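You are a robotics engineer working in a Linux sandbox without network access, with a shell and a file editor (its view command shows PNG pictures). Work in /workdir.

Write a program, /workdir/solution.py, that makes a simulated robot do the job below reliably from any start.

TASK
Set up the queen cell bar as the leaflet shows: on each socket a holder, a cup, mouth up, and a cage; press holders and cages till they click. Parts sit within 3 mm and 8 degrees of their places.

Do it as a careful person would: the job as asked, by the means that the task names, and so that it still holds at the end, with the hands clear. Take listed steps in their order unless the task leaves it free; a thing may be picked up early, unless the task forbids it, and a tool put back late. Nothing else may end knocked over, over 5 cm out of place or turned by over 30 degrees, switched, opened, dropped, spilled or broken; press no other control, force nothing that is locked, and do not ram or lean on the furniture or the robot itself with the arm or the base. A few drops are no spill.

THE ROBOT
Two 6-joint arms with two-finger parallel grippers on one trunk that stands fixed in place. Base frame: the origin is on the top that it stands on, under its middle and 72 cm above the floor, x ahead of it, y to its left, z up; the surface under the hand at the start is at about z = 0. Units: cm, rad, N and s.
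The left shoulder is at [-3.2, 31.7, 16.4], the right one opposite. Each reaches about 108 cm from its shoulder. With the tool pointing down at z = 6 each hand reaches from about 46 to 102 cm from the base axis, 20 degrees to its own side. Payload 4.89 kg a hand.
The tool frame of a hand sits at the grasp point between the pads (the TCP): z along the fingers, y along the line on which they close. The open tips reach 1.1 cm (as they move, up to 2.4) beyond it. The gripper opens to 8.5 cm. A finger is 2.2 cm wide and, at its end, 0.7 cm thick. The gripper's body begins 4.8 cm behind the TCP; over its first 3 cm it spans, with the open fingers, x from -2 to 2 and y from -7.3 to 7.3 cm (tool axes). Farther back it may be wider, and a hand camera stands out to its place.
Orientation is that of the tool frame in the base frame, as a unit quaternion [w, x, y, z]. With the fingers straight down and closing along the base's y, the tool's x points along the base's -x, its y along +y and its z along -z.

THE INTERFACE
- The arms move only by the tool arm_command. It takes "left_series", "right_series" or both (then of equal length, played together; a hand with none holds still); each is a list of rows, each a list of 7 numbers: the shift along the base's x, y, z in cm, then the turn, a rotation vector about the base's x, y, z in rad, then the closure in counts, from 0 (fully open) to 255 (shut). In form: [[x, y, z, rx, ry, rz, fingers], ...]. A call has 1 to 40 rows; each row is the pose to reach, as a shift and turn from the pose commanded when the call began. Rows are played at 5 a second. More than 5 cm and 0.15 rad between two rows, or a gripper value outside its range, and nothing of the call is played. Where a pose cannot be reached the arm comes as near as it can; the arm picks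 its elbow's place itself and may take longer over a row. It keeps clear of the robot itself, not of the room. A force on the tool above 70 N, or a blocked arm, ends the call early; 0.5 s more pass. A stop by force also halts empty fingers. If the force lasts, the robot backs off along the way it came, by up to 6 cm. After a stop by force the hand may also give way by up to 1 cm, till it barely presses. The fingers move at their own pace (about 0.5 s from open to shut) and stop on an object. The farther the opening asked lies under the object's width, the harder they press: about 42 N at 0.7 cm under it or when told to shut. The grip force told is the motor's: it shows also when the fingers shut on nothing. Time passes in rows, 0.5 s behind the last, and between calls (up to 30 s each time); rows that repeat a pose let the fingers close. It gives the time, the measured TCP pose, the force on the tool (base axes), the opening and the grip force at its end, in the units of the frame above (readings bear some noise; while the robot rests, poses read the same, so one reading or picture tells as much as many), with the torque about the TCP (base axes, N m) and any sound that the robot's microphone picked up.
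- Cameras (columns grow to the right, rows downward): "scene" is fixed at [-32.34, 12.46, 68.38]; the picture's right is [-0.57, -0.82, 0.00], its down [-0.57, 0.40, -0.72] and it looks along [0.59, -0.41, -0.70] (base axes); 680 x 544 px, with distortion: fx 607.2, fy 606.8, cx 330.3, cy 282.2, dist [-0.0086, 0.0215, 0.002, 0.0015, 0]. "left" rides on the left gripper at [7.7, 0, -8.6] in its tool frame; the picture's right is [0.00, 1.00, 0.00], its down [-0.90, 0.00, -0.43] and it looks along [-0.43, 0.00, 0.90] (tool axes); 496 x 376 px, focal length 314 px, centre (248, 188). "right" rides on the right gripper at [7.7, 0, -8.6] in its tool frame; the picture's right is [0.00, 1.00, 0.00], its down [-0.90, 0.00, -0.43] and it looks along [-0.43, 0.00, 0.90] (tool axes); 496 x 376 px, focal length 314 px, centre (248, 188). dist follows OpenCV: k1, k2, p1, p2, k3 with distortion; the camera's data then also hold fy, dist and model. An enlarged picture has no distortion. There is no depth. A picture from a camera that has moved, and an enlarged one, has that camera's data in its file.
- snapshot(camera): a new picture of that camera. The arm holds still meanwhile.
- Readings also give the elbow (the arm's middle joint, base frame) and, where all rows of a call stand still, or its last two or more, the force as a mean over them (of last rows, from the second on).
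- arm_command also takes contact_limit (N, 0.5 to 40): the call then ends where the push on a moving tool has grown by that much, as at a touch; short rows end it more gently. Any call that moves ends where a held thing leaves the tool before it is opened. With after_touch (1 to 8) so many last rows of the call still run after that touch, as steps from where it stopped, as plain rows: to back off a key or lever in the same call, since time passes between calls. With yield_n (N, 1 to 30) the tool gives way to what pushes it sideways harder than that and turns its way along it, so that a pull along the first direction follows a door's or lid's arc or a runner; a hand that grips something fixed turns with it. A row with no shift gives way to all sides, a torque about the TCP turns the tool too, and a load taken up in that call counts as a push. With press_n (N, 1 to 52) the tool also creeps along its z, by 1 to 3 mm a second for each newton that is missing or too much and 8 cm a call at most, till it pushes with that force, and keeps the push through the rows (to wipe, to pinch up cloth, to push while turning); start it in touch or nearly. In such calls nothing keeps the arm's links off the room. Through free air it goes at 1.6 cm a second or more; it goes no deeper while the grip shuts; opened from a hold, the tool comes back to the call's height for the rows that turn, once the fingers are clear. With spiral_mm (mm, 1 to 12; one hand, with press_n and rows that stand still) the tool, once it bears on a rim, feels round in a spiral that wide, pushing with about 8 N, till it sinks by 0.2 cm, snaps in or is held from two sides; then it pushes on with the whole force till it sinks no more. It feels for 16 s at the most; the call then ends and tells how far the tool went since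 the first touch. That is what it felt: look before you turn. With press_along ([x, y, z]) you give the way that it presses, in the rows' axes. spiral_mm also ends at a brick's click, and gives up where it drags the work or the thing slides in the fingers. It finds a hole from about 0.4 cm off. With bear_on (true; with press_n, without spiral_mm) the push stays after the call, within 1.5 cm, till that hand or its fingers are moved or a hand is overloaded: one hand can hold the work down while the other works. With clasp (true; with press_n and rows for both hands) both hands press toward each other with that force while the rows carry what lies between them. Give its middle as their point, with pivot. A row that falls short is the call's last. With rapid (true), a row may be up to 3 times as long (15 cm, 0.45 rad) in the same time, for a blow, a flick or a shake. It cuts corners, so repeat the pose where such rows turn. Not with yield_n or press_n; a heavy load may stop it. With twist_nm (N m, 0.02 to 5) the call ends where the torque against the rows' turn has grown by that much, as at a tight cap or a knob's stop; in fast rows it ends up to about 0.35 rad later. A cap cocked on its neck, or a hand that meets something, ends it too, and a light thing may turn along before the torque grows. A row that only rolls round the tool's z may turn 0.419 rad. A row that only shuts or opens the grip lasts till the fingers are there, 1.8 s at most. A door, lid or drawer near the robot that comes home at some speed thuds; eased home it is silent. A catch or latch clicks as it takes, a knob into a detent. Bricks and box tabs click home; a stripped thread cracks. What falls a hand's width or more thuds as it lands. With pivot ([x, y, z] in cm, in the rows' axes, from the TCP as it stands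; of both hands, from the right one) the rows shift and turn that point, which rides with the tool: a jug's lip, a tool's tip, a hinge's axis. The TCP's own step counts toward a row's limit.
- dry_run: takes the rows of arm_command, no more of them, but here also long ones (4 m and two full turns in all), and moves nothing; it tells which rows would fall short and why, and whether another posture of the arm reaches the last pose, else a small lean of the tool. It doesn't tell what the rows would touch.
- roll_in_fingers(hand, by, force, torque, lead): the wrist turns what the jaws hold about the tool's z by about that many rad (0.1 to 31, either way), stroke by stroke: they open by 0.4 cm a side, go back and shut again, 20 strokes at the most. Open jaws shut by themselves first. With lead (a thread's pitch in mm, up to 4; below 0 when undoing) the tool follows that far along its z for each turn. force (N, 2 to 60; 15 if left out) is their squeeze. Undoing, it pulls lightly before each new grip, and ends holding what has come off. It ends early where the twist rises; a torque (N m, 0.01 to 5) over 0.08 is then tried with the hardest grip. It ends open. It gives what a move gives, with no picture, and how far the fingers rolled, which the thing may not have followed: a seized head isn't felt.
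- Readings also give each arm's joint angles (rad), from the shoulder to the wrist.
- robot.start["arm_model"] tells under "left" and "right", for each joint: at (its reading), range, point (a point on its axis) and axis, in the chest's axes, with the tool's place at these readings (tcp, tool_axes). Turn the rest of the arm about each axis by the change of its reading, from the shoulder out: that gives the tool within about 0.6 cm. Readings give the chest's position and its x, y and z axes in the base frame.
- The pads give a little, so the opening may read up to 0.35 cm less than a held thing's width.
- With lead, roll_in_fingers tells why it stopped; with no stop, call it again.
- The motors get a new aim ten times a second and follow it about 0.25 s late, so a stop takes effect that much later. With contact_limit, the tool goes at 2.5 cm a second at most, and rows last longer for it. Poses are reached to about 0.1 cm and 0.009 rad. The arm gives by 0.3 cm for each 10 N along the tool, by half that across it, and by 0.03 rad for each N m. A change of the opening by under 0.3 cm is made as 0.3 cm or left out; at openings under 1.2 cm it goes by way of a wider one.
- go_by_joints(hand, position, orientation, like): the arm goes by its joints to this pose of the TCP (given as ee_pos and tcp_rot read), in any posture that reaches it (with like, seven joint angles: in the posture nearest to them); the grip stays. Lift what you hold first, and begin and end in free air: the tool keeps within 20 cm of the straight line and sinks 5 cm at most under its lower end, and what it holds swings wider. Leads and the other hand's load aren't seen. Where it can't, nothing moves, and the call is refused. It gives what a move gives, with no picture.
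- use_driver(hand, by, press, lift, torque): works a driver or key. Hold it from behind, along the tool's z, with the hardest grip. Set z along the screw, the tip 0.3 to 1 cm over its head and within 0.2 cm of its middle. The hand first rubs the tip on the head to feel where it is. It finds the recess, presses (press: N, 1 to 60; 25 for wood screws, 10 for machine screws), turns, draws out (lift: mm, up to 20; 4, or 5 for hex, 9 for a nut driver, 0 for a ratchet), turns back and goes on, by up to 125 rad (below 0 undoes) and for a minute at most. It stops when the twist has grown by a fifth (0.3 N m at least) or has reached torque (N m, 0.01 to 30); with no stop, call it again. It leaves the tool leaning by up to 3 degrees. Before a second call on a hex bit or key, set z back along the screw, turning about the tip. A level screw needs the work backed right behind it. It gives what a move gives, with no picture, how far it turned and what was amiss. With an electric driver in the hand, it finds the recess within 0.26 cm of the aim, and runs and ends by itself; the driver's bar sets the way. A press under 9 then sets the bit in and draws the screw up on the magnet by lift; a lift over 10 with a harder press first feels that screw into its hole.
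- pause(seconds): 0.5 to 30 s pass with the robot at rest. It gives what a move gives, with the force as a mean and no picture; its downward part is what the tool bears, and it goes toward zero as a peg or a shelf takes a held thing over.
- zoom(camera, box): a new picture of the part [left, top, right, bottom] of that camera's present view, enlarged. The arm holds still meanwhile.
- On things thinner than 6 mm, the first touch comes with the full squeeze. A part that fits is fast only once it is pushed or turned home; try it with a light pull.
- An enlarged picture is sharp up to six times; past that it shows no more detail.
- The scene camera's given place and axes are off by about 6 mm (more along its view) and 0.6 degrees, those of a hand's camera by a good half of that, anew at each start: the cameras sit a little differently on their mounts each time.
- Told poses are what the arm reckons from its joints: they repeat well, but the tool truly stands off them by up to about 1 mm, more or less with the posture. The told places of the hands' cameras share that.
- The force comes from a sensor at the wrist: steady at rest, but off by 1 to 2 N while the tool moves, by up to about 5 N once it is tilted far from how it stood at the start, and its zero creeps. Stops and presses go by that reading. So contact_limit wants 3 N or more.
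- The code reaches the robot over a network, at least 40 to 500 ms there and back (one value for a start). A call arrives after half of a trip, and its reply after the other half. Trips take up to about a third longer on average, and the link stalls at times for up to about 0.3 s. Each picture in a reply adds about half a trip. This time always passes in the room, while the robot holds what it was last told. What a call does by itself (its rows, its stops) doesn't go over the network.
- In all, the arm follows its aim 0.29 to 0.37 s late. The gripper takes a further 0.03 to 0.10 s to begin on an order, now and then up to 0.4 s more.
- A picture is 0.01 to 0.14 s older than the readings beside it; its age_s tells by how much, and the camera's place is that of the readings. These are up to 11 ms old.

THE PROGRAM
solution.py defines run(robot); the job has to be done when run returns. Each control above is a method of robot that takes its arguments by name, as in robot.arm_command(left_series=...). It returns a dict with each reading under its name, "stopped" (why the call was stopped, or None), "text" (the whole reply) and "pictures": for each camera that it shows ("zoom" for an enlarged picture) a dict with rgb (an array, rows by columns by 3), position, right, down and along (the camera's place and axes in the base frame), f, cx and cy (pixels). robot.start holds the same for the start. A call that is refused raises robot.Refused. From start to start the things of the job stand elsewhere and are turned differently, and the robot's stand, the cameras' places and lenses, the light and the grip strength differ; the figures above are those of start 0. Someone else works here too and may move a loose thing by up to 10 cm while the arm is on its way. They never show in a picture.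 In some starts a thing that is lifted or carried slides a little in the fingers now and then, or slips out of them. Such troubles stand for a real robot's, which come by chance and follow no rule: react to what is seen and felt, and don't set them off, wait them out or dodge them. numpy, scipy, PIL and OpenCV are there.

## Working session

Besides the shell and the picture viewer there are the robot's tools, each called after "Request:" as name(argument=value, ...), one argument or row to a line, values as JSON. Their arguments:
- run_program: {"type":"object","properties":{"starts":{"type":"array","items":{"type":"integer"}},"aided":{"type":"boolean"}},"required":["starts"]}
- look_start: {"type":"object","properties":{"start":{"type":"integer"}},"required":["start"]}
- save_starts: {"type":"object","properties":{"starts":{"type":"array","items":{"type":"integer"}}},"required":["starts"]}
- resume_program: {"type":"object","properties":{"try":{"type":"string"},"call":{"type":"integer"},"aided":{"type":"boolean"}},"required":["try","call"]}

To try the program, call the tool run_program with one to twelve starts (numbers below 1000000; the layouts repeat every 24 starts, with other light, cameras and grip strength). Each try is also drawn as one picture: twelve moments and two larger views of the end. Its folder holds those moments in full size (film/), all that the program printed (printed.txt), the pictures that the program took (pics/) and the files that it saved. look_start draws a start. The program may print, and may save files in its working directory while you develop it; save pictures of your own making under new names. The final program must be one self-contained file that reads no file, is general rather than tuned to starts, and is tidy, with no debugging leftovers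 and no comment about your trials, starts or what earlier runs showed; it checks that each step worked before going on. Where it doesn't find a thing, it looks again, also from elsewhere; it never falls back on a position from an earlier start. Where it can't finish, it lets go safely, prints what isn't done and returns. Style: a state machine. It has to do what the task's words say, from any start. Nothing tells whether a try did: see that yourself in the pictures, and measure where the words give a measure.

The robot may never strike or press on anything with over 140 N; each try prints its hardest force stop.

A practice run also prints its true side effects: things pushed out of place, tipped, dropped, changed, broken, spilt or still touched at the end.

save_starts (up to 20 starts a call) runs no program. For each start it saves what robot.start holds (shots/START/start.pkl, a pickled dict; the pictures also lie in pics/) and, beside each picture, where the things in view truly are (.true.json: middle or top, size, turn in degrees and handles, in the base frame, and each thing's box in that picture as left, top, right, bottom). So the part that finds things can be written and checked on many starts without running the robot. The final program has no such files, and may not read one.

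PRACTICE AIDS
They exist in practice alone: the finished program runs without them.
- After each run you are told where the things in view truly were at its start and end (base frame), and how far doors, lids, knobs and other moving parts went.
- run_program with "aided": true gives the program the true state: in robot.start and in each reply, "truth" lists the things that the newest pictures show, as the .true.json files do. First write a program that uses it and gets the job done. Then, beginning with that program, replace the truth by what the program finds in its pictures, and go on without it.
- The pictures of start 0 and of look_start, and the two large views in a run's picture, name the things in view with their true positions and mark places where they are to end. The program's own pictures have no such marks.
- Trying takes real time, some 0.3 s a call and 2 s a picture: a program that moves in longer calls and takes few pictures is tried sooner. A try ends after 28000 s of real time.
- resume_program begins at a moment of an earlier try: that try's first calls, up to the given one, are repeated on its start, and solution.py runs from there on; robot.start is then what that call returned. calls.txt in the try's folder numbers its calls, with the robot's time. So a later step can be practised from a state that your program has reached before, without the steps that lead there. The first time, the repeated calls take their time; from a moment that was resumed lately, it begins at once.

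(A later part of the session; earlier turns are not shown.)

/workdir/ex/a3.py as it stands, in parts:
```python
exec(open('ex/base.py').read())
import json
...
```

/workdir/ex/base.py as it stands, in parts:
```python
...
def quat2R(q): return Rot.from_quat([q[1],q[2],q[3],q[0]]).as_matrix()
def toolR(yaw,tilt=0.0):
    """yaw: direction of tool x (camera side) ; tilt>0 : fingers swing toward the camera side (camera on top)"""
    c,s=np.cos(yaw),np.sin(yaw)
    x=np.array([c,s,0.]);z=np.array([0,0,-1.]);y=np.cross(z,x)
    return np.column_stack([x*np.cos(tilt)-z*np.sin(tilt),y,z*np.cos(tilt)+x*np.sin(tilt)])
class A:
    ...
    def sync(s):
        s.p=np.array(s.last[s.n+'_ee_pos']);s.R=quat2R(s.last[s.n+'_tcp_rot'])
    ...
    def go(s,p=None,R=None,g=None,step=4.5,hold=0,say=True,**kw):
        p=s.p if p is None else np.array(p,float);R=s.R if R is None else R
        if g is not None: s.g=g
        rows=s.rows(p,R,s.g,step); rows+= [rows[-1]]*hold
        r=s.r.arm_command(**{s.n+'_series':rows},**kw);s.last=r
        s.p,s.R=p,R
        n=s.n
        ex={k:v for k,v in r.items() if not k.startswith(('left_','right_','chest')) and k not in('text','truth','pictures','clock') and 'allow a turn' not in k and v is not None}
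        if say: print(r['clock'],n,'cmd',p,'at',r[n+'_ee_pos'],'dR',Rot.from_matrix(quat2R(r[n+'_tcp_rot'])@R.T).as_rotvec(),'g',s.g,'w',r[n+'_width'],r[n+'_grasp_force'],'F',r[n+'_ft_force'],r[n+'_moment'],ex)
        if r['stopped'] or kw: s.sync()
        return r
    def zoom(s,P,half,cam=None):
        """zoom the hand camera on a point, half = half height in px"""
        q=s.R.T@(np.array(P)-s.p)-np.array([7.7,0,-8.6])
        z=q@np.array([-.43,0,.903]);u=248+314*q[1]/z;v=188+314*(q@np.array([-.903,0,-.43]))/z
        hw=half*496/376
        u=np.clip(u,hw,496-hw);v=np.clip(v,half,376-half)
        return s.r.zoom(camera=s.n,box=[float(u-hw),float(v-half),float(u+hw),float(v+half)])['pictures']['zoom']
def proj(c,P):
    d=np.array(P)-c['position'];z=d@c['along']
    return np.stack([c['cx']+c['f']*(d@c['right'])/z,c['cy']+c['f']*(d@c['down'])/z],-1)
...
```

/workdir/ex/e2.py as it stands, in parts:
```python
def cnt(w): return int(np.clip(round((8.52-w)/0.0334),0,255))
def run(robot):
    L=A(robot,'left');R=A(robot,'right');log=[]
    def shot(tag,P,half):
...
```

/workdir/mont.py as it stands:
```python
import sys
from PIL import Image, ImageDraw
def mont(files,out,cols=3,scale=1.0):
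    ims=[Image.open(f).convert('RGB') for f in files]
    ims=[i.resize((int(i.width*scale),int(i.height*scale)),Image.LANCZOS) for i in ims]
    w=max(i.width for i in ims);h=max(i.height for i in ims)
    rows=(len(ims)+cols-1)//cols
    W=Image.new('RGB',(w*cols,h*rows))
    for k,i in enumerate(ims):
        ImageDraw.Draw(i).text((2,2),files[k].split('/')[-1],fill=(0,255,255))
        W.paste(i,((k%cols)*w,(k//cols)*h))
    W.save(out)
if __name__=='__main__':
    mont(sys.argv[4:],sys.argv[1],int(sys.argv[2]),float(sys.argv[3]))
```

```bash
cd /workdir; python3 - <<'E'
s=open('ex/base.py').read()
s=s.replace("if r['stopped'] or kw: s.sync()","if r['stopped'] or kw or np.linalg.norm(np.array(r[n+'_ee_pos'])-p)>0.25: s.sync()")
s=s.replace("r[n+'_moment'],ex)","r[n+'_moment'],{k[:12]:str(v)[:90] for k,v in ex.items() if not k.startswith('stopped in')})")
s+='''
def cnt(w): return int(np.clip(round((8.52-w)/0.0334),0,255))
'''
open('ex/base.py','w').write(s)
E
cat > ex/e4.py <<'E'
def run(robot):
    L=A(robot,'left');R=A(robot,'right');log=[];D=np.radians
    def shot(tag,P,half):
        c=R.zoom(P,half);r=dict(R.last);log.append((tag,r,c));pickle.dump(log,open('log.pkl','wb'))
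    def tr(name):
        r=robot.snapshot(camera='scene');print([(t['centre'],t['yaw'],t['tilt'],t['foot_top_z']) for t in r['truth'] if t['name'] in (name,'queen cell bar')])
    L.go([45,50,38])
    for i,(C,yaw,S) in enumerate([(np.array([38.1,-15,1.35]),D(-115),np.array([28.5,-4,3.])),(np.array([18.8,-11.6,1.35]),D(132),np.array([28.5,2,3.]))]):
        u=np.array([np.cos(yaw),np.sin(yaw),0]);al=D(45)
        R.go(C+[0,0,16],toolR(np.pi,0))
        if i==0:
            R.go(hold=2,g=0)
            shot('finger',R.p+R.R@[0,4.5,0],55);shot('finger',R.p+R.R@[0,-4.5,0],55)
            log.append(('full',dict(R.last),robot.snapshot(camera='right')['pictures']['right']))
            for y2,t2 in [(np.pi,0),(np.pi,0.73),(np.pi*1.5,0.3),(np.pi*0.75,0.3)]:
                R.go([28.5,2,13],toolR(y2,t2),g=0,hold=2); shot('sock',[28.5,2,3],70)
            R.go(C+[0,0,16],toolR(np.pi,0))
        R.go(C+[0,0,10],toolR(yaw,0),hold=2);shot('closed',C,75)
        R.go(C+[0,0,12],toolR(np.pi+0.5*i,0))
        R.go(C+[0,0,10],toolR(yaw+np.pi,0),hold=2);shot('open',C,75)
        Q=toolR(yaw+np.pi,al);G=C+u*1.0-Q[:,2]*1.9
        R.go(G+[0,0,5],Q,g=cnt(4.4),hold=2);shot('pre',C,90)
        R.go(G,step=1,hold=1);R.go(g=[cnt(2.3),255][i],hold=1);R.go(G+[0,0,15]);shot('held',C+[0,0,15],120)
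        loc=Q.T@(C-u*3.3-G)
        R.go(R=toolR(yaw+np.pi,0))
        Q=toolR(np.pi,al-np.pi/2)
        def at(z): return np.array([*S[:2],z])-Q@loc
        R.go(at(10),Q);R.go(at(5.5),hold=2);shot('over',S+[0,0,3.5],150);tr('cell cage')
        R.go(at(2.5),step=0.2,contact_limit=5);shot('touch',S+[0,0,2.5],120);tr('cell cage')
        if i==0:
            R.go(g=cnt(4.2),hold=1);R.go(R.p+[0,0,8]);tr('cell cage')
            R.go([*S[:2],16],toolR(np.pi,0),g=255);R.go([*S[:2],13.2],hold=1)
            R.go([*S[:2],11.5],step=0.2,contact_limit=5)
            for k in range(12):
                r=robot.arm_command(right_series=[[0,0,-.12,0,0,0,255]]*2);print(r['right_ee_pos'],r['right_ft_force'],r.get('heard'))
            R.last=robot.arm_command(right_series=[[0,0,4,0,0,0,255]]*2);R.sync()
        else:
            for k in range(12):
                r=robot.arm_command(right_series=[[0,0,-.1,0,0,0,255]]*2);print(r['right_ee_pos'],r['right_ft_force'],r.get('heard'))
            R.last=r;R.sync()
            R.go(g=cnt(4.2),hold=1);R.go(R.p+[0,0,8])
        tr('cell cage')
        R.go(S+[-3,0,13],toolR(np.pi,0),g=0,hold=2);shot('seated',S+[0,0,3],110)
    print('\n'*3000)
E
cat ex/base.py ex/e4.py > solution.py
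```

```text
(no output)
```

Request:
run_program(
  starts=[6],
  aided=true,
)

```text
start 6: the program ran to its end; ended at 143 s after 93 calls; force stops 0; side effects: none; picture: runs/007_start6/film.png
truly, at the start (base frame, cm): cell cup middle [41.6, -2.6, 0.8], turned -78.0 degrees; cell cup middle [4.4, 10.0, 0.8], turned -72.0 degrees; cell cup middle [37.8, 15.5, 0.8], turned 104.0 degrees; cell cup middle [43.1, 13.4, 0.8], turned -15.0 degrees; cup holder middle [24.7, 33.0, 1.0], turned 97.0 degrees; cell cage middle [38.1, -15.0, 1.4], turned -115.0 degrees; cup holder middle [33.8, 30.1, 1.0], turned 33.0 degrees; cell cage middle [18.8, -11.6, 1.4], turned 132.0 degrees; cup holder middle [20.6, 16.2, 1.0], turned 139.0 degrees; cell cage middle [5.3, -12.1, 1.4], turned 148.0 degrees; cup holder middle [19.7, 10.7, 1.0], turned -146.0 degrees; cell cage middle [9.8, -25.7, 1.4], turned 46.0 degrees; cell bar leaflet middle [65.2, 7.0, 13.3], turned -94.0 degrees; queen cell bar middle [28.5, 5.0, 4.2], turned -90.0 degrees; small straw skep middle [65.5, -45.0, 8.2], turned -90.0 degrees
truly, at the end (base frame, cm): cell cup middle [41.6, -2.6, 0.8], turned -78.0 degrees; cell cup middle [4.4, 10.0, 0.8], turned -72.0 degrees; cell cup middle [37.8, 15.5, 0.8], turned 104.0 degrees; cell cup middle [43.1, 13.4, 0.8], turned -15.0 degrees; cell cage middle [38.1, -15.0, 1.4], turned -115.0 degrees; cup holder middle [33.8, 30.1, 1.0], turned 33.0 degrees; cell cage middle [28.5, 2.0, 6.2], turned 179.0 degrees; cup holder middle [20.6, 16.2, 1.0], turned 139.0 degrees; cell cage middle [5.3, -12.1, 1.4], turned 148.0 degrees; cup holder middle [19.7, 10.7, 1.0], turned -146.0 degrees; cell cage middle [9.8, -25.7, 1.4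], turned 46.0 degrees; queen cell bar middle [28.5, 5.0, 4.2], turned -90.0 degrees; cell bar leaflet middle [65.2, 7.0, 13.3], turned -94.0 degrees
```

```bash
cd /workdir; grep . runs/007_start6/printed.txt | sed -e 's/ dR \[[^]]*\]//' -e 's/right cmd//' -e 's/  */ /g'| cut -c1-220 | tail -n +13; python3 mont.py v/a.png 5 0.8 runs/007_start6/pics/*zoom.png
```

```text
38.9 [ 37.11 -17.124 2.694] at [37.15, -17.02, 7.95] g 123 w 4.41 0.0 F [-0.9, 1.9, 1.6] [-0.33, 0.02, -0.11] {'right hand o': "row 1 (row 1: the arm would meet the robot's body; short by 0.9 cm and 0.0 rad)"}
40.4 [ 37.15 -17.02 7.95] at [37.15, -17.02, 7.95] g 186 w 2.32 0.1 F [-0.5, 1.5, 1.7] [-0.3, 0.08, -0.05] {}
42.1 [ 37.11 -17.124 17.694] at [37.09, -17.01, 17.66] g 186 w 2.32 0.1 F [-0.8, 1.3, 0.9] [-0.21, -0.02, -0.08] {}
44.8 [ 37.11 -17.124 17.694] at [37.15, -17.08, 17.65] g 186 w 2.32 0.0 F [0.3, 0.1, -0.1] [-0.01, 0.04, 0.01] {}
48.8 [27.156 -4. 15.644] at [27.17, -3.97, 15.63] g 186 w 2.32 0.0 F [2.1, 0.3, 1.9] [-0.04, 0.4, -0.02] {}
50.3 [27.156 -4. 11.144] at [27.19, -3.93, 11.11] g 186 w 2.32 0.2 F [1.5, 0.5, 1.7] [-0.07, 0.32, -0.04] {}
[([38.1, -15.0, 1.4], -115.0, 90, [0.0, 2.7]), ([18.8, -11.6, 1.4], 132.0, 90, [0.0, 2.7]), ([5.3, -12.1, 1.4], 148.0, 90, [0.0, 2.7]), ([9.8, -25.7, 1.4], 46.0, 90, [0.0, 2.7]), ([28.5, 5.0, 4.2], -90.0, 0, [1.2, 7.2])]
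55.2 [27.156 -4. 8.144] at [27.15, -3.95, 8.16] g 186 w 2.32 0.1 F [1.2, 0.9, 2.3] [-0.1, 0.35, -0.07] {}
[([38.1, -15.0, 1.4], -115.0, 90, [0.0, 2.7]), ([18.8, -11.6, 1.4], 132.0, 90, [0.0, 2.7]), ([5.3, -12.1, 1.4], 148.0, 90, [0.0, 2.7]), ([9.8, -25.7, 1.4], 46.0, 90, [0.0, 2.7]), ([28.5, 5.0, 4.2], -90.0, 0, [1.2, 7.2])]
57.6 [27.15 -3.95 8.16] at [27.15, -3.95, 8.15] g 129 w 4.2 0.0 F [1.4, 0.7, 2.0] [-0.08, 0.34, -0.06] {}
58.9 [27.15 -3.95 16.16] at [27.16, -3.96, 16.16] g 129 w 4.2 0.0 F [1.6, 0.8, 1.3] [-0.1, 0.29, -0.06] {}
[([38.1, -15.0, 1.4], -115.0, 90, [0.0, 2.7]), ([18.8, -11.6, 1.4], 132.0, 90, [0.0, 2.7]), ([5.3, -12.1, 1.4], 148.0, 90, [0.0, 2.7]), ([9.8, -25.7, 1.4], 46.0, 90, [0.0, 2.7]), ([28.5, 5.0, 4.2], -90.0, 0, [1.2, 7.2])]
61.5 [28.5 -4. 16. ] at [28.47, -3.97, 16.0] g 255 w 0.0 36.8 F [0.0, 0.4, 0.7] [-0.05, 0.01, 0.02] {}
62.8 [28.5 -4. 13.2] at [28.49, -4.01, 13.18] g 255 w 0.0 36.6 F [0.1, 0.0, 0.8] [0.01, 0.03, 0.01] {}
65.5 [28.5 -4. 11.5] at [28.6, -4.01, 11.44] g 255 w 0.0 36.6 F [0.2, 0.3, 0.5] [-0.04, 0.04, 0.0] {}
[28.56, -3.99, 11.37] [-0.2, 0.0, 0.9] None
[28.57, -3.98, 11.25] [0.2, -0.2, 0.8] None
[28.6, -4.0, 11.15] [0.0, -0.2, 0.4] None
[28.57, -4.0, 10.93] [0.4, 0.0, 0.5] None
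[28.55, -4.02, 10.85] [0.2, -0.1, 0.5] None
[28.57, -3.99, 10.76] [0.5, -0.2, 0.5] None
[28.59, -3.99, 10.63] [0.2, -0.1, 0.3] None
[28.56, -4.0, 10.56] [0.4, 0.1, 0.5] None
[28.58, -3.99, 10.35] [0.0, -0.1, 0.5] None
[28.55, -4.0, 10.25] [0.0, 0.0, 0.5] None
[28.55, -4.01, 10.15] [0.0, -0.2, 0.6] None
[28.57, -4.0, 10.03] [0.3, 0.0, 0.3] None
[([38.1, -15.0, 1.4], -115.0, 90, [0.0, 2.7]), ([18.8, -11.6, 1.4], 132.0, 90, [0.0, 2.7]), ([5.3, -12.1, 1.4], 148.0, 90, [0.0, 2.7]), ([9.8, -25.7, 1.4], 46.0, 90, [0.0, 2.7]), ([28.5, 5.0, 4.2], -90.0, 0, [1.2, 7.2])]
84.4 [25.5 -4. 16. ] at [25.47, -3.98, 15.97] g 0 w 8.51 0.1 F [0.8, 0.0, 0.1] [0.01, 0.1, 0.01] {}
86.5 [ 18.8 -11.6 17.35] at [18.78, -11.6, 17.31] g 0 w 8.51 0.1 F [0.1, -0.1, 0.3] [0.01, 0.05, 0.0] {}
89.0 [ 18.8 -11.6 11.35] at [18.8, -11.58, 11.37] g 0 w 8.51 0.1 F [0.2, -0.3, 0.5] [0.03, 0.03, 0.01] {}
92.4 [ 18.8 -11.6 13.35] at [18.76, -11.59, 13.34] g 0 w 8.51 0.0 F [-0.1, -0.1, -0.2] [0.03, 0.0, -0.01] {}
96.3 [ 18.8 -11.6 11.35] at [18.81, -11.53, 11.33] g 0 w 8.51 0.0 F [0.3, 0.2, 0.2] [-0.03, 0.04, 0.01] {}
99.3 [17.232 -9.858 7.694] at [17.23, -9.75, 7.66] g 123 w 4.35 0.1 F [1.6, -0.9, 1.1] [0.14, 0.2, -0.08] {}
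101.8 [17.232 -9.858 2.694] at [17.25, -9.83, 2.7] g 123 w 4.35 0.1 F [1.5, -0.7, 1.4] [0.13, 0.21, -0.08] {}
103.9 [17.232 -9.858 2.694] at [17.25, -9.83, 2.72] g 255 w 2.68 48.6 F [1.6, -0.7, 1.4] [0.14, 0.22, -0.08] {}
105.7 [17.232 -9.858 17.694] at [17.17, -9.88, 17.66] g 255 w 2.68 48.7 F [2.0, -0.5, 0.2] [0.04, 0.18, -0.14] {}
108.3 [17.232 -9.858 17.694] at [17.19, -9.83, 17.67] g 255 w 2.68 48.2 F [0.4, 0.0, 0.1] [0.0, 0.07, 0.0] {}
112.6 [27.156 2. 15.644] at [27.13, 2.02, 15.66] g 255 w 2.68 48.6 F [1.6, 0.5, 1.6] [-0.07, 0.34, -0.02] {}
114.1 [27.156 2. 11.144] at [27.16, 2.03, 11.07] g 255 w 2.68 48.9 F [2.0, 0.4, 1.9] [-0.06, 0.41, -0.02] {}
[([38.1, -15.0, 1.4], -115.0, 90, [0.0, 2.7]), ([28.5, 2.0, 8.8], 180.0, 0, [5.5, 12.1]), ([5.3, -12.1, 1.4], 148.0, 90, [0.0, 2.7]), ([9.8, -25.7, 1.4], 46.0, 90, [0.0, 2.7]), ([28.5, 5.0, 4.2], -90.0, 0, [1.2, 7.2])]
118.9 [27.156 2. 8.144] at [27.12, 2.04, 8.67] g 255 w 2.68 48.5 F [1.7, 0.5, 3.3] [-0.06, 0.39, -0.03] {'stopped': 'stopped in row 15 (right hand): the force on the tool changed by as much as was asked; the'}
[([38.1, -15.0, 1.4], -115.0, 90, [0.0, 2.7]), ([28.5, 2.0, 6.3], 180.0, 0, [3.0, 9.6]), ([5.3, -12.1, 1.4], 148.0, 90, [0.0, 2.7]), ([9.8, -25.7, 1.4], 46.0, 90, [0.0, 2.7]), ([28.5, 5.0, 4.2], -90.0, 0, [1.2, 7.2])]
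[27.12, 2.05, 8.66] [1.7, 0.1, 4.9] None
[27.12, 2.06, 8.66] [1.4, 0.4, 7.5] None
[27.11, 2.06, 8.65] [1.3, -0.4, 9.7] None
[27.1, 2.06, 8.64] [1.5, -0.8, 12.7] None
[27.09, 2.07, 8.64] [0.8, -1.3, 15.2] None
[27.08, 2.07, 8.63] [0.7, -1.3, 17.7] None
[27.08, 2.03, 8.62] [0.4, 0.5, 20.0] None
[27.1, 2.06, 8.62] [0.3, -1.2, 22.5] None
[27.1, 2.06, 8.62] [0.3, -1.5, 22.5] None
[27.12, 2.05, 8.53] [2.2, -2.3, 26.0] snap
[27.13, 2.06, 8.52] [1.6, -3.0, 28.0] None
[27.13, 2.06, 8.52] [0.5, -3.4, 30.8] None
138.2 [27.13 2.06 8.52] at [27.13, 2.05, 8.52] g 129 w 4.16 0.2 F [1.6, 0.8, 1.8] [-0.11, 0.35, -0.07] {}
139.5 [27.13 2.06 16.52] at [27.13, 1.99, 15.48] g 129 w 4.16 0.0 F [1.2, 0.9, 1.8] [-0.11, 0.31, -0.08] {}
[([38.1, -15.0, 1.4], -115.0, 90, [0.0, 2.7]), ([28.5, 2.0, 6.2], 179.0, 0, [2.9, 9.5]), ([5.3, -12.1, 1.4], 148.0, 90, [0.0, 2.7]), ([9.8, -25.7, 1.4], 46.0, 90, [0.0, 2.7]), ([28.5, 5.0, 4.2], -90.0, 0, [1.2, 7.2])]
142.4 [25.5 2. 16. ] at [25.52, 2.0, 15.98] g 0 w 8.51 0.0 F [0.4, 0.0, -0.2] [0.02, 0.08, 0.0] {}
```

View /workdir/v/a.png

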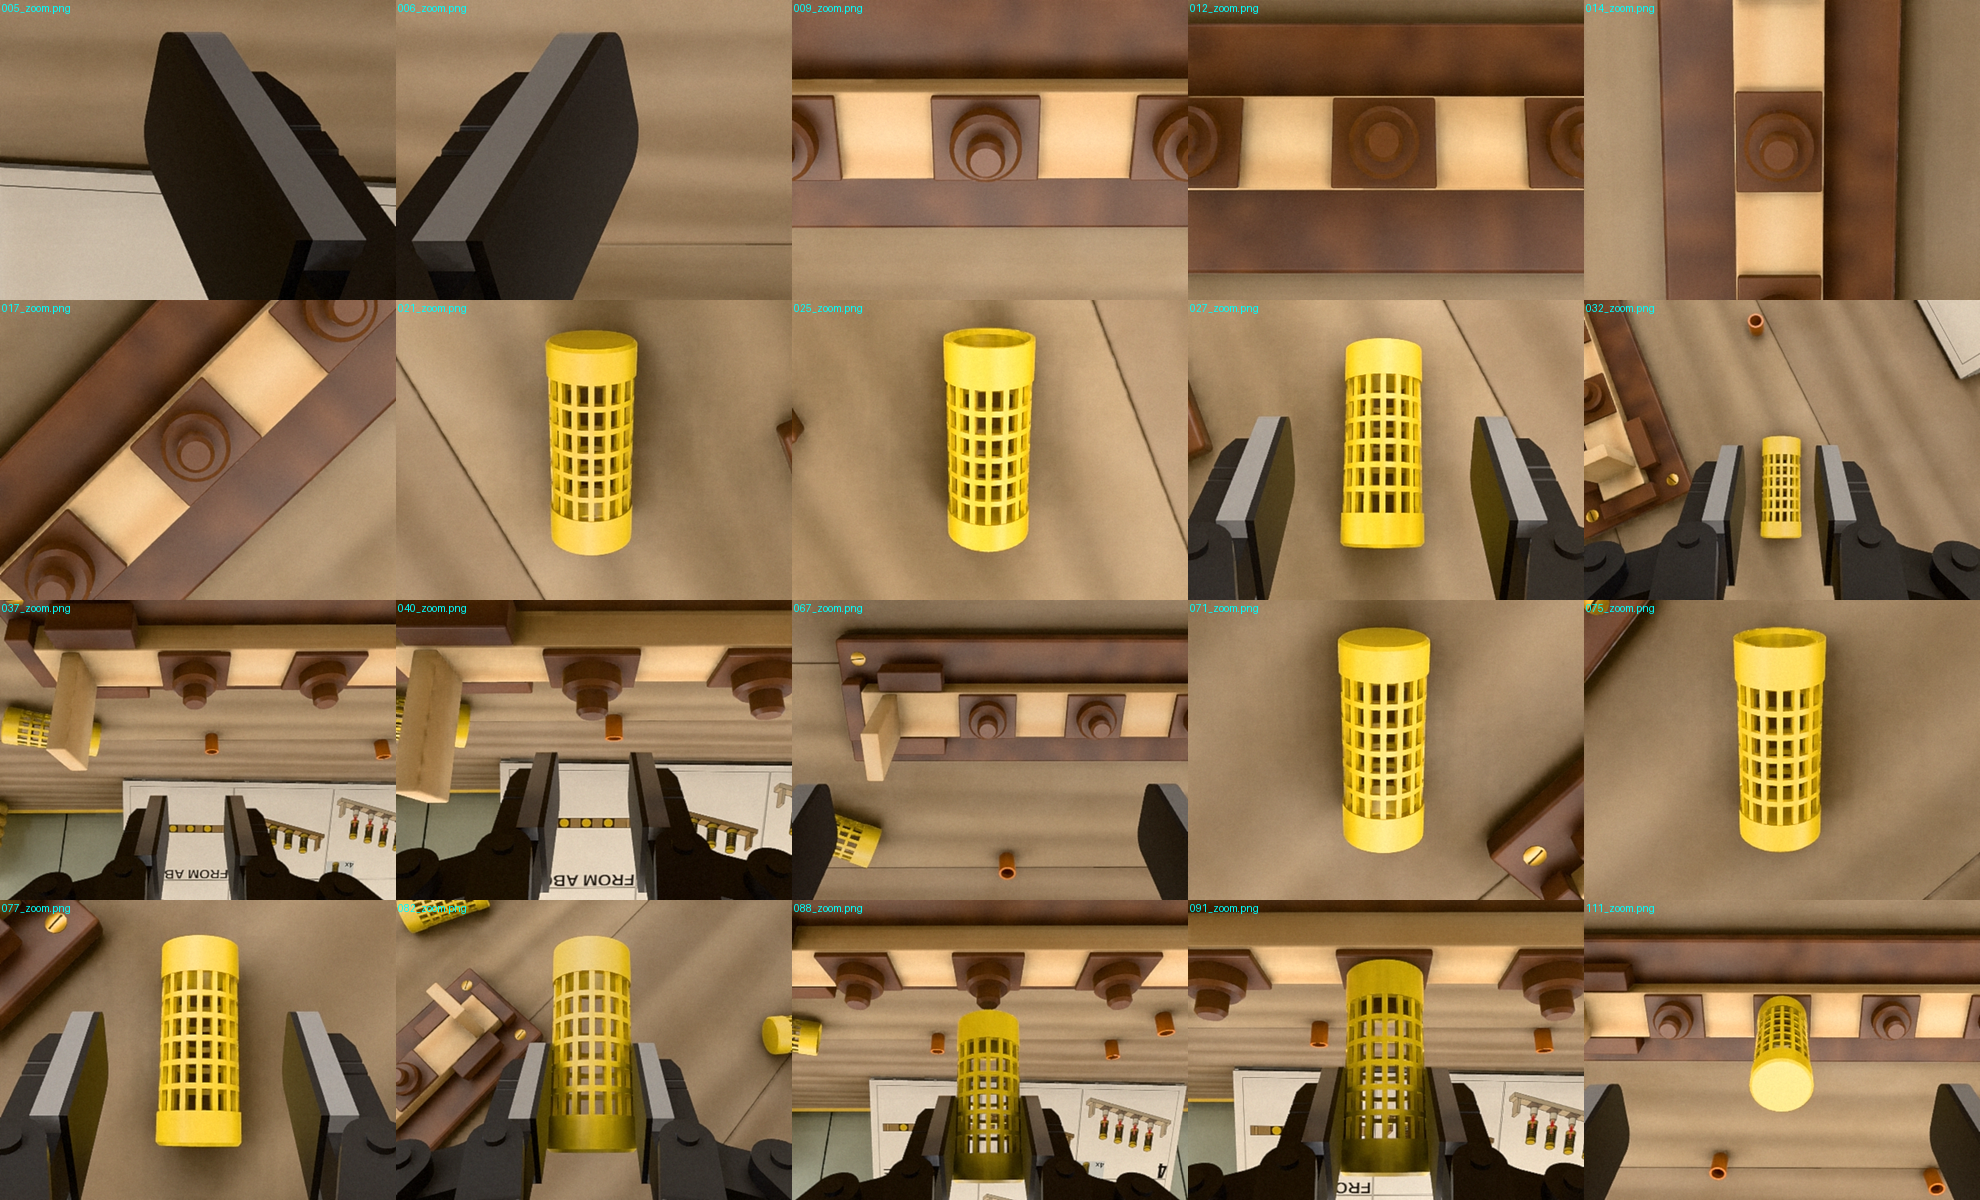

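```bash
cd /workdir; cat > ex/a4.py <<'E'
exec(open('ex/base.py').read())
from scipy.optimize import least_squares
def line(a,b,n):
    p=np.linspace(a,b,n+1);return np.stack([p[:-1],p[1:]],1)
def arc(c,r,n,a0=0,a1=2*np.pi):
    t=np.linspace(a0,a1,n+1);p=np.array(c)+r*np.stack([np.cos(t),np.sin(t),0*t],1);return np.stack([p[:-1],p[1:]],1)
def cam(c,m):
    A=np.column_stack([c['right'],c['down'],c['along']]);B=A@Rot.from_rotvec(m[3:6]).as_matrix()
    return dict(c,position=c['position']+A@m[:3],right=B[:,0],down=B[:,1],along=B[:,2])
def snap(img,uv,reach,signed=False):
    mid=uv.mean(1);t=uv[:,1]-uv[:,0];n=np.stack([-t[:,1],t[:,0]],1);n/=np.linalg.norm(n,axis=1)[:,None]
    k=np.arange(-reach-1,reach+1.01,0.5)
    P=mid[:,None,None]+np.linspace(-.4,.4,5)[None,:,None,None]*t[:,None,None]+k[None,None,:,None]*n[:,None,None]
    v=cv2.remap(img,P.reshape(len(uv),-1,2).astype(np.float32),None,cv2.INTER_CUBIC,borderMode=cv2.BORDER_REPLICATE).reshape(len(uv),5,len(k),-1).mean(1)
    g=np.linalg.norm(v[:,2:]-v[:,:-2],axis=2);k=k[1:-1]
    i=np.clip(np.argmax(g*np.exp(-.5*(k/reach)**2),1),1,len(k)-2);r=np.arange(len(uv))
    for _ in range(3): i=np.clip(i+(g[r,i+1]>g[r,i])*1-(g[r,i-1]>g[r,i])*1,1,len(k)-2)
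    a,b,c=g[r,i-1],g[r,i],g[r,i+1];o=k[i]+0.5*np.clip(.5*(a-c)/(a-2*b+c-1e-9),-1,1)
    ok=(mid[:,0]>5)&(mid[:,0]<490)&(mid[:,1]>5)&(mid[:,1]<370)&(b>2)
    return mid+o[:,None]*n,n,ok
def barmodel(g,eye,sc):
    hl,hw,zt,zp=g[:4];E=[];e=eye-[28.5,5,0]
    for s in(-9,-3,3,9):
        for sg in(-1,1):
            y=s+sg*hl;z=zt if (e[1]-y)*sg>0 else zp
            E.append(line([-1.1,y,z],[1.1,y,z],6))
    for s in(-6,0,6):
        for sg in(-1,1): E.append(line([sg*hw,s-1.2,zt],[sg*hw,s+1.2,zt],6))
    E.append(arc([0,sc,g[4]],g[5],16))
    return np.concatenate(E)+[28.5,5,0]
def draw(c,E,sc=2):
    im=cv2.resize(c['rgb'],None,fx=sc,fy=sc,interpolation=cv2.INTER_CUBIC)
    for p in (proj(c,E).mean(1)-OFF+.5)*sc-.5: cv2.circle(im,tuple(np.round(p*16).astype(int)),12,(0,255,255),-1,cv2.LINE_AA,4)
    return im
OFF=0.5
if __name__=='__main__':
  for run,sc in(('005',3),('007',-3)):
    log=[l for l in pickle.load(open(f'runs/{run}_start6/log.pkl','rb')) if l[0]=='sock']
    if run=='007': log+=[l for l in pickle.load(open(f'runs/{run}_start6/log.pkl','rb')) if l[0]=='over'][:1]
    x=np.array([0,0,0,0,0,0,1.6,1.4,2.6,2.9,4.7,.38])
    for reach in(14,10,6,4,3,3):
        T=[]
        for _,r,c in log:
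            cc=cam(c,x);T.append(snap(cv2.GaussianBlur(c['rgb'].astype(np.float32),(0,0),.8),proj(cc,barmodel(x[6:],cc['position'],sc))-OFF,reach))
        def res(x):
            o=[]
            for (_,r,c),(t,n,ok) in zip(log,T):
                cc=cam(c,x);o.append((((proj(cc,barmodel(x[6:],c['position'],sc)).mean(1)-OFF-t)*n).sum(1))[ok])
            return np.concatenate(o)
        s=least_squares(res,x,loss='cauchy',f_scale=reach/4);x=s.x
    print(run,np.round(x,4).tolist(),np.median(abs(s.fun)))
    np.save(f'ex/m{run}.npy',x)
  ims=[draw(cam(c,x),barmodel(x[6:],c['position'],sc),1.3) for _,r,c in log];ims.append(ims[0]*0)
  cv2.imwrite('v/a.png',np.vstack([np.hstack(ims[:3]),np.hstack(ims[3:6])])[:,:,::-1])
  for tag,r,c in pickle.load(open(f'runs/007_start6/log.pkl','rb')):
    R=quat2R(r['right_tcp_rot']);print(tag,R.T@(c['position']-r['right_ee_pos']),R.T@c['along'],R.T@c['right'],c['f'],c['cx'],c['cy'],c['age_s'])
E
python3 ex/a4.py
```

```text
005 [-0.1182, -0.0965, 0.0559, -0.0038, 0.0033, -0.0001, 1.5585, 1.402, 2.5385, 3.2506, 4.4881, 0.4297] 0.3547352992260825
007 [-0.1047, 0.2926, 0.1456, -0.0024, 0.0012, 0.0005, 1.5856, 1.3909, 2.6314, 2.8908, 4.5583, 0.4252] 0.3027852939453972
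finger [ 7.763  0.157 -8.515] [-0.429 -0.001  0.903] [-0.     1.     0.001] 1073.5 -188.0 -127.5 0.049
finger [ 7.763  0.157 -8.515] [-0.429 -0.001  0.903] [-0.     1.     0.001] 1073.5 684.0 -127.5 0.045
full [ 7.763  0.157 -8.515] [-0.429 -0.001  0.903] [-0.     1.     0.001] 314.1 248.0 188.0 0.044
sock [ 7.733  0.137 -8.525] [-0.429 -0.     0.903] [-0.  1.  0.] 843.5 248.0 231.8 0.034
sock [ 7.74   0.15  -8.479] [-0.431 -0.001  0.903] [0.    1.    0.001] 843.5 248.0 -59.6 0.032
sock [ 7.769  0.145 -8.499] [-0.429 -0.     0.903] [0.001 1.    0.   ] 843.5 248.0 114.9 0.049
sock [ 7.758  0.167 -8.496] [-0.43  -0.002  0.903] [-0.     1.     0.002] 843.5 248.0 114.9 0.042
closed [ 7.778  0.148 -8.485] [-0.431  0.     0.902] [-0.001  1.    -0.001] 787.3 248.0 228.9 0.031
open [ 7.752  0.156 -8.525] [-0.43  -0.001  0.903] [0.001 1.    0.002] 787.3 248.0 228.9 0.041
pre [ 7.762  0.108 -8.472] [-0.432  0.     0.902] [0.001 1.    0.   ] 656.0 247.2 77.5 0.045
held [ 7.745  0.166 -8.529] [-0.43  -0.001  0.903] [-0.     1.     0.001] 492.0 247.8 135.0 0.043
over [ 7.746  0.14  -8.503] [-0.43  -0.     0.903] [-0.001  1.    -0.   ] 393.6 248.0 207.0 0.05
touch [ 7.767  0.159 -8.481] [-0.429 -0.     0.903] [-0.  1.  0.] 492.0 250.3 143.5 0.024
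seated [ 7.746  0.159 -8.491] [-0.429 -0.002  0.903] [-0.     1.     0.002] 536.8 248.0 146.3 0.042
closed [ 7.765  0.125 -8.511] [-0.43  -0.001  0.903] [0.001 1.    0.001] 787.3 248.0 228.9 0.055
open [ 7.756  0.196 -8.487] [-0.431  0.     0.903] [-0.001  1.    -0.   ] 787.3 248.0 228.9 0.024
pre [ 7.735  0.159 -8.485] [-0.43  -0.     0.903] [0.001 1.    0.001] 656.0 248.0 71.4 0.036
held [ 7.739  0.131 -8.509] [-0.429 -0.     0.903] [0.    1.    0.001] 492.0 248.0 131.9 0.051
over [ 7.745  0.159 -8.531] [-0.431 -0.001  0.902] [0.    1.    0.001] 393.6 248.0 207.0 0.042
touch [ 7.752  0.179 -8.482] [-0.431 -0.001  0.902] [-0.     1.     0.001] 492.0 249.3 161.5 0.027
seated [ 7.77   0.134 -8.521] [-0.43  -0.     0.903] [-0.001  1.    -0.   ] 536.8 248.0 146.3 0.046
```

View /workdir/v/a.png

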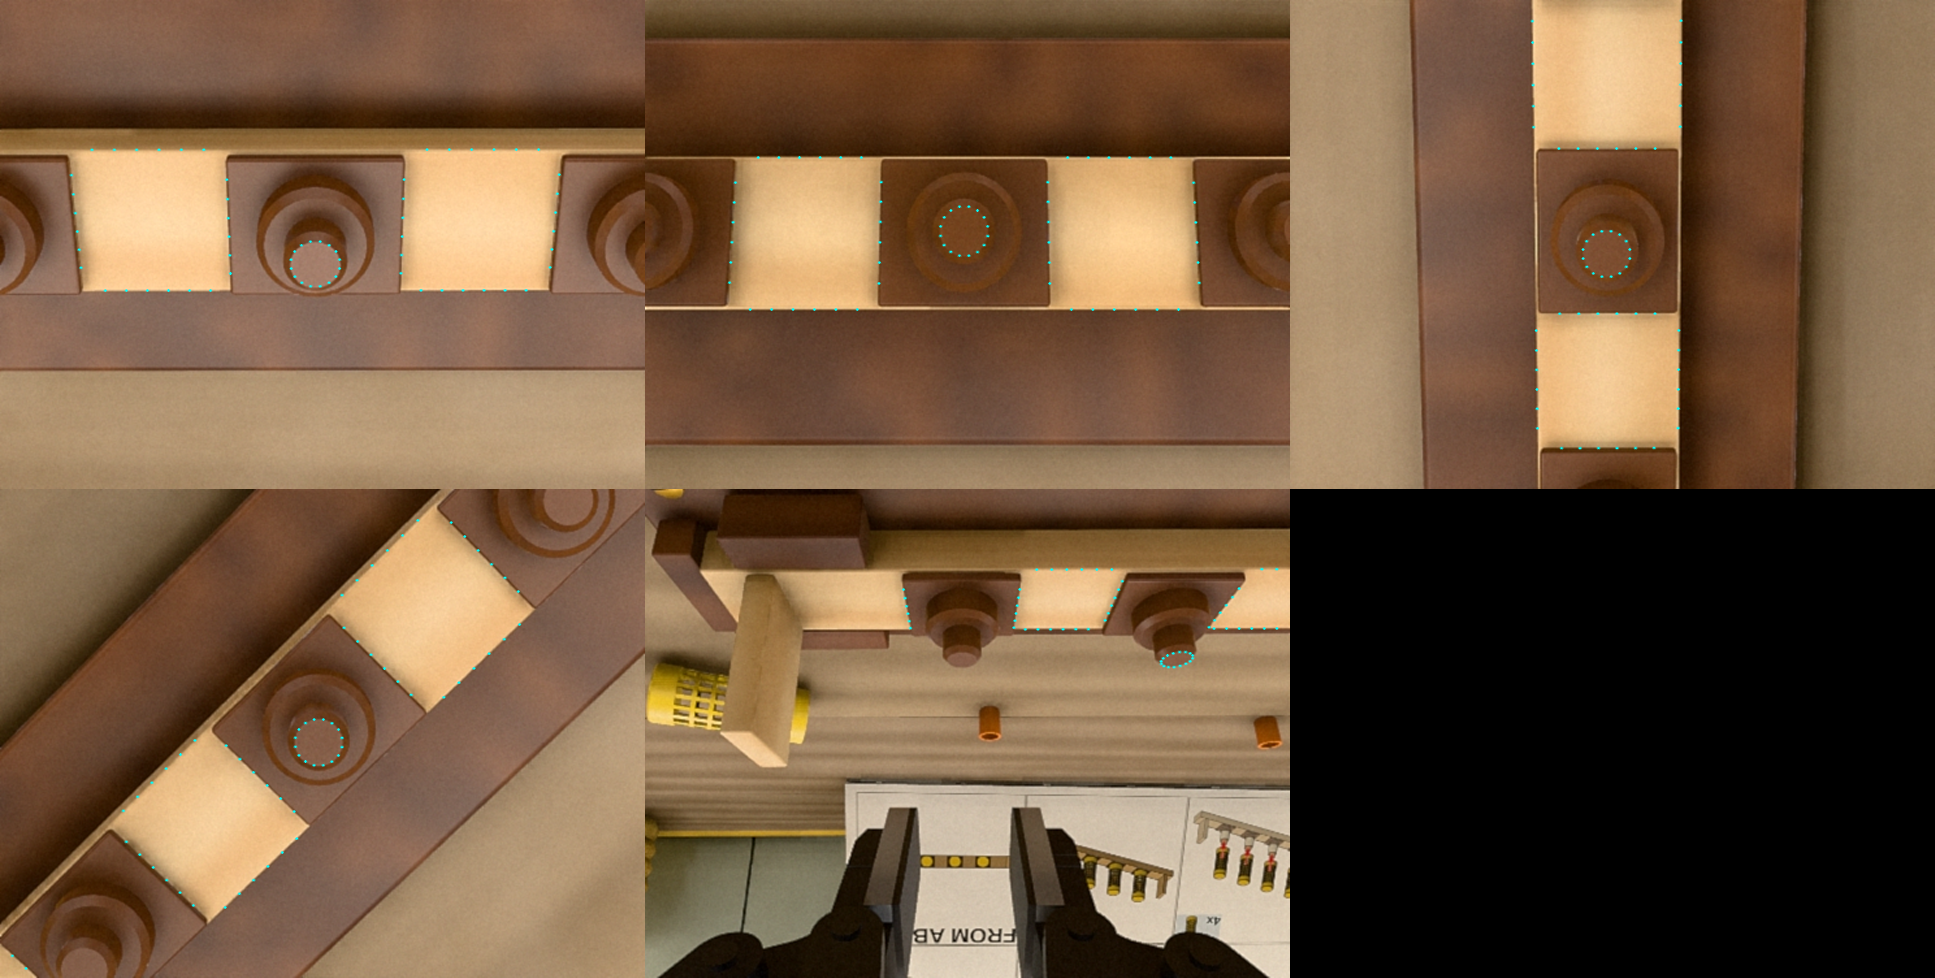

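```bash
cd /workdir; cat > ex/a5.py <<'E'
import sys; sys.path.insert(0,'ex')
from a4 import *
# joint fit: bar (fixed geometry) + pads, for mount and pad geometry
def tip(w): return 2.4-5.72+np.sqrt(5.72**2-(w/2-0.62)**2)
def pads(g,w):
    yo,yb,yi,zt,zr,zf=g;E=[];t=tip(w)
    for s in(-1,1):
        h=w/2
        E+=[line([1.1,s*(h+yo),t-3.5],[1.1,s*(h+yo),t-.5],10),line([1.1,s*(h+yb),t-3.5],[1.1,s*(h+yb),t-.5],10),
            line([-1.1,s*(h+yi),t-3.2],[-1.1,s*(h+yi),t-.6],10),line([-.6,s*(h+yi),t+zt],[.6,s*(h+yi),t+zt],6),
            line([1.1,s*(h+.25),t+zr],[1.1,s*(h+.6),t+zr],4),line([.98,s*(h+.1),t+zf],[.98,s*(h+.55),t+zf],4)]
    return np.concatenate(E)
ims=[]
for run,sc,n in(('005',3,'left'),('007',-3,'right')):
    al=pickle.load(open(f'runs/{run}_start6/log.pkl','rb'));log=[l for l in al if l[0]=='sock']
    st=pickle.load(open('shots/6/start.pkl','rb'))
    if run=='007': log+=[l for l in al if l[0]=='over'][:1]; log+=[l for l in al if l[0]=='finger']+[('finger',l[1],l[2]) for l in al if l[0] in('pre',)]
    else: log+=[('finger',st,st['pictures']['left'])]
    def mod(x,tag,r,c):
        if tag=='finger': return pads(x[6:12],r[n+'_width'])@quat2R(r[n+'_tcp_rot']).T+r[n+'_ee_pos']
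        return barmodel([1.59,1.4,2.6,2.88,4.5,.43],c['position'],sc)+x[12:15]
    x=np.r_[np.load(f'ex/m{run}.npy')[:6],.68,.15,0,0,-3.75,-.12,0,0,0]
    for reach in(14,10,6,4,3,3):
        T=[snap(cv2.GaussianBlur(c['rgb'].astype(np.float32),(0,0),.8),proj(cam(c,x),mod(x,t,r,c))-OFF,reach if c['f']>350 else max(2,reach//3)) for t,r,c in log]
        def res(x): return np.concatenate([(((proj(cam(c,x),mod(x,tg,r,c)).mean(1)-OFF-t)*nn).sum(1))[ok] for (tg,r,c),(t,nn,ok) in zip(log,T)]+[x[12:]*10])
        s=least_squares(res,x,loss='cauchy',f_scale=reach/4);x=s.x
    print(run,np.round(x,4).tolist(),np.median(abs(s.fun)));np.save(f'ex/n{run}.npy',x)
    ims+=[draw(cam(c,x),mod(x,t,r,c),1.3) for t,r,c in log if t=='finger'][:3]
    if run=='005':
        for t,r,c in al:
            if t=='holder': ims.append(draw(cam(c,x),np.concatenate([arc([33.8,30.1,z],rr,24) for z,rr in((2,.9),(2,.73),(1.88,.62),(0,.9))]),1.3))
            if t=='cup': ims.append(draw(cam(c,x),np.concatenate([arc([37.8,15.5,z],rr,24) for z,rr in((1.6,.6),(1.6,.47),(0,.5),(.1,.6))]),1.3))
    else:
        for t,r,c in al[7:9]:
            u=np.array([np.cos(np.radians(-115)),np.sin(np.radians(-115)),0]);Q=np.column_stack([np.cross([0,0,1],u),[0,0,1],u])
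            ims.append(draw(cam(c,x),np.concatenate([arc([0,0,z],rr,24) for z,rr in((3.3,1.25),(3.2,1.35),(-3.3,1.35),(-3.3,1.2),(2.2,1.35),(-2.1,1.35))])@Q.T+[38.1,-15,1.35],1.3))
ims=[ims[i] for i in (1,2,3,4,5,7,8,9,0)]
cv2.imwrite('v/a.png',np.vstack([np.hstack(ims[i:i+3]) for i in(0,3,6)])[:,:,::-1])
E
python3 ex/a5.py
```

```text
005 [-0.1179, -0.1634, 0.1101, -0.0033, 0.0045, -0.0001, 0.698, 0.17, 0.0415, 0.0501, -3.713, -0.1515, -0.086, 0.0194, -0.0242] 0.2878038770743888
007 [-0.0784, 0.2203, 0.1383, -0.0054, -0.0001, 0.0013, 0.6755, 0.1684, 0.0144, 0.045, -3.7131, -0.1354, -0.0062, -0.0053, 0.02] 0.3330171412155951
```

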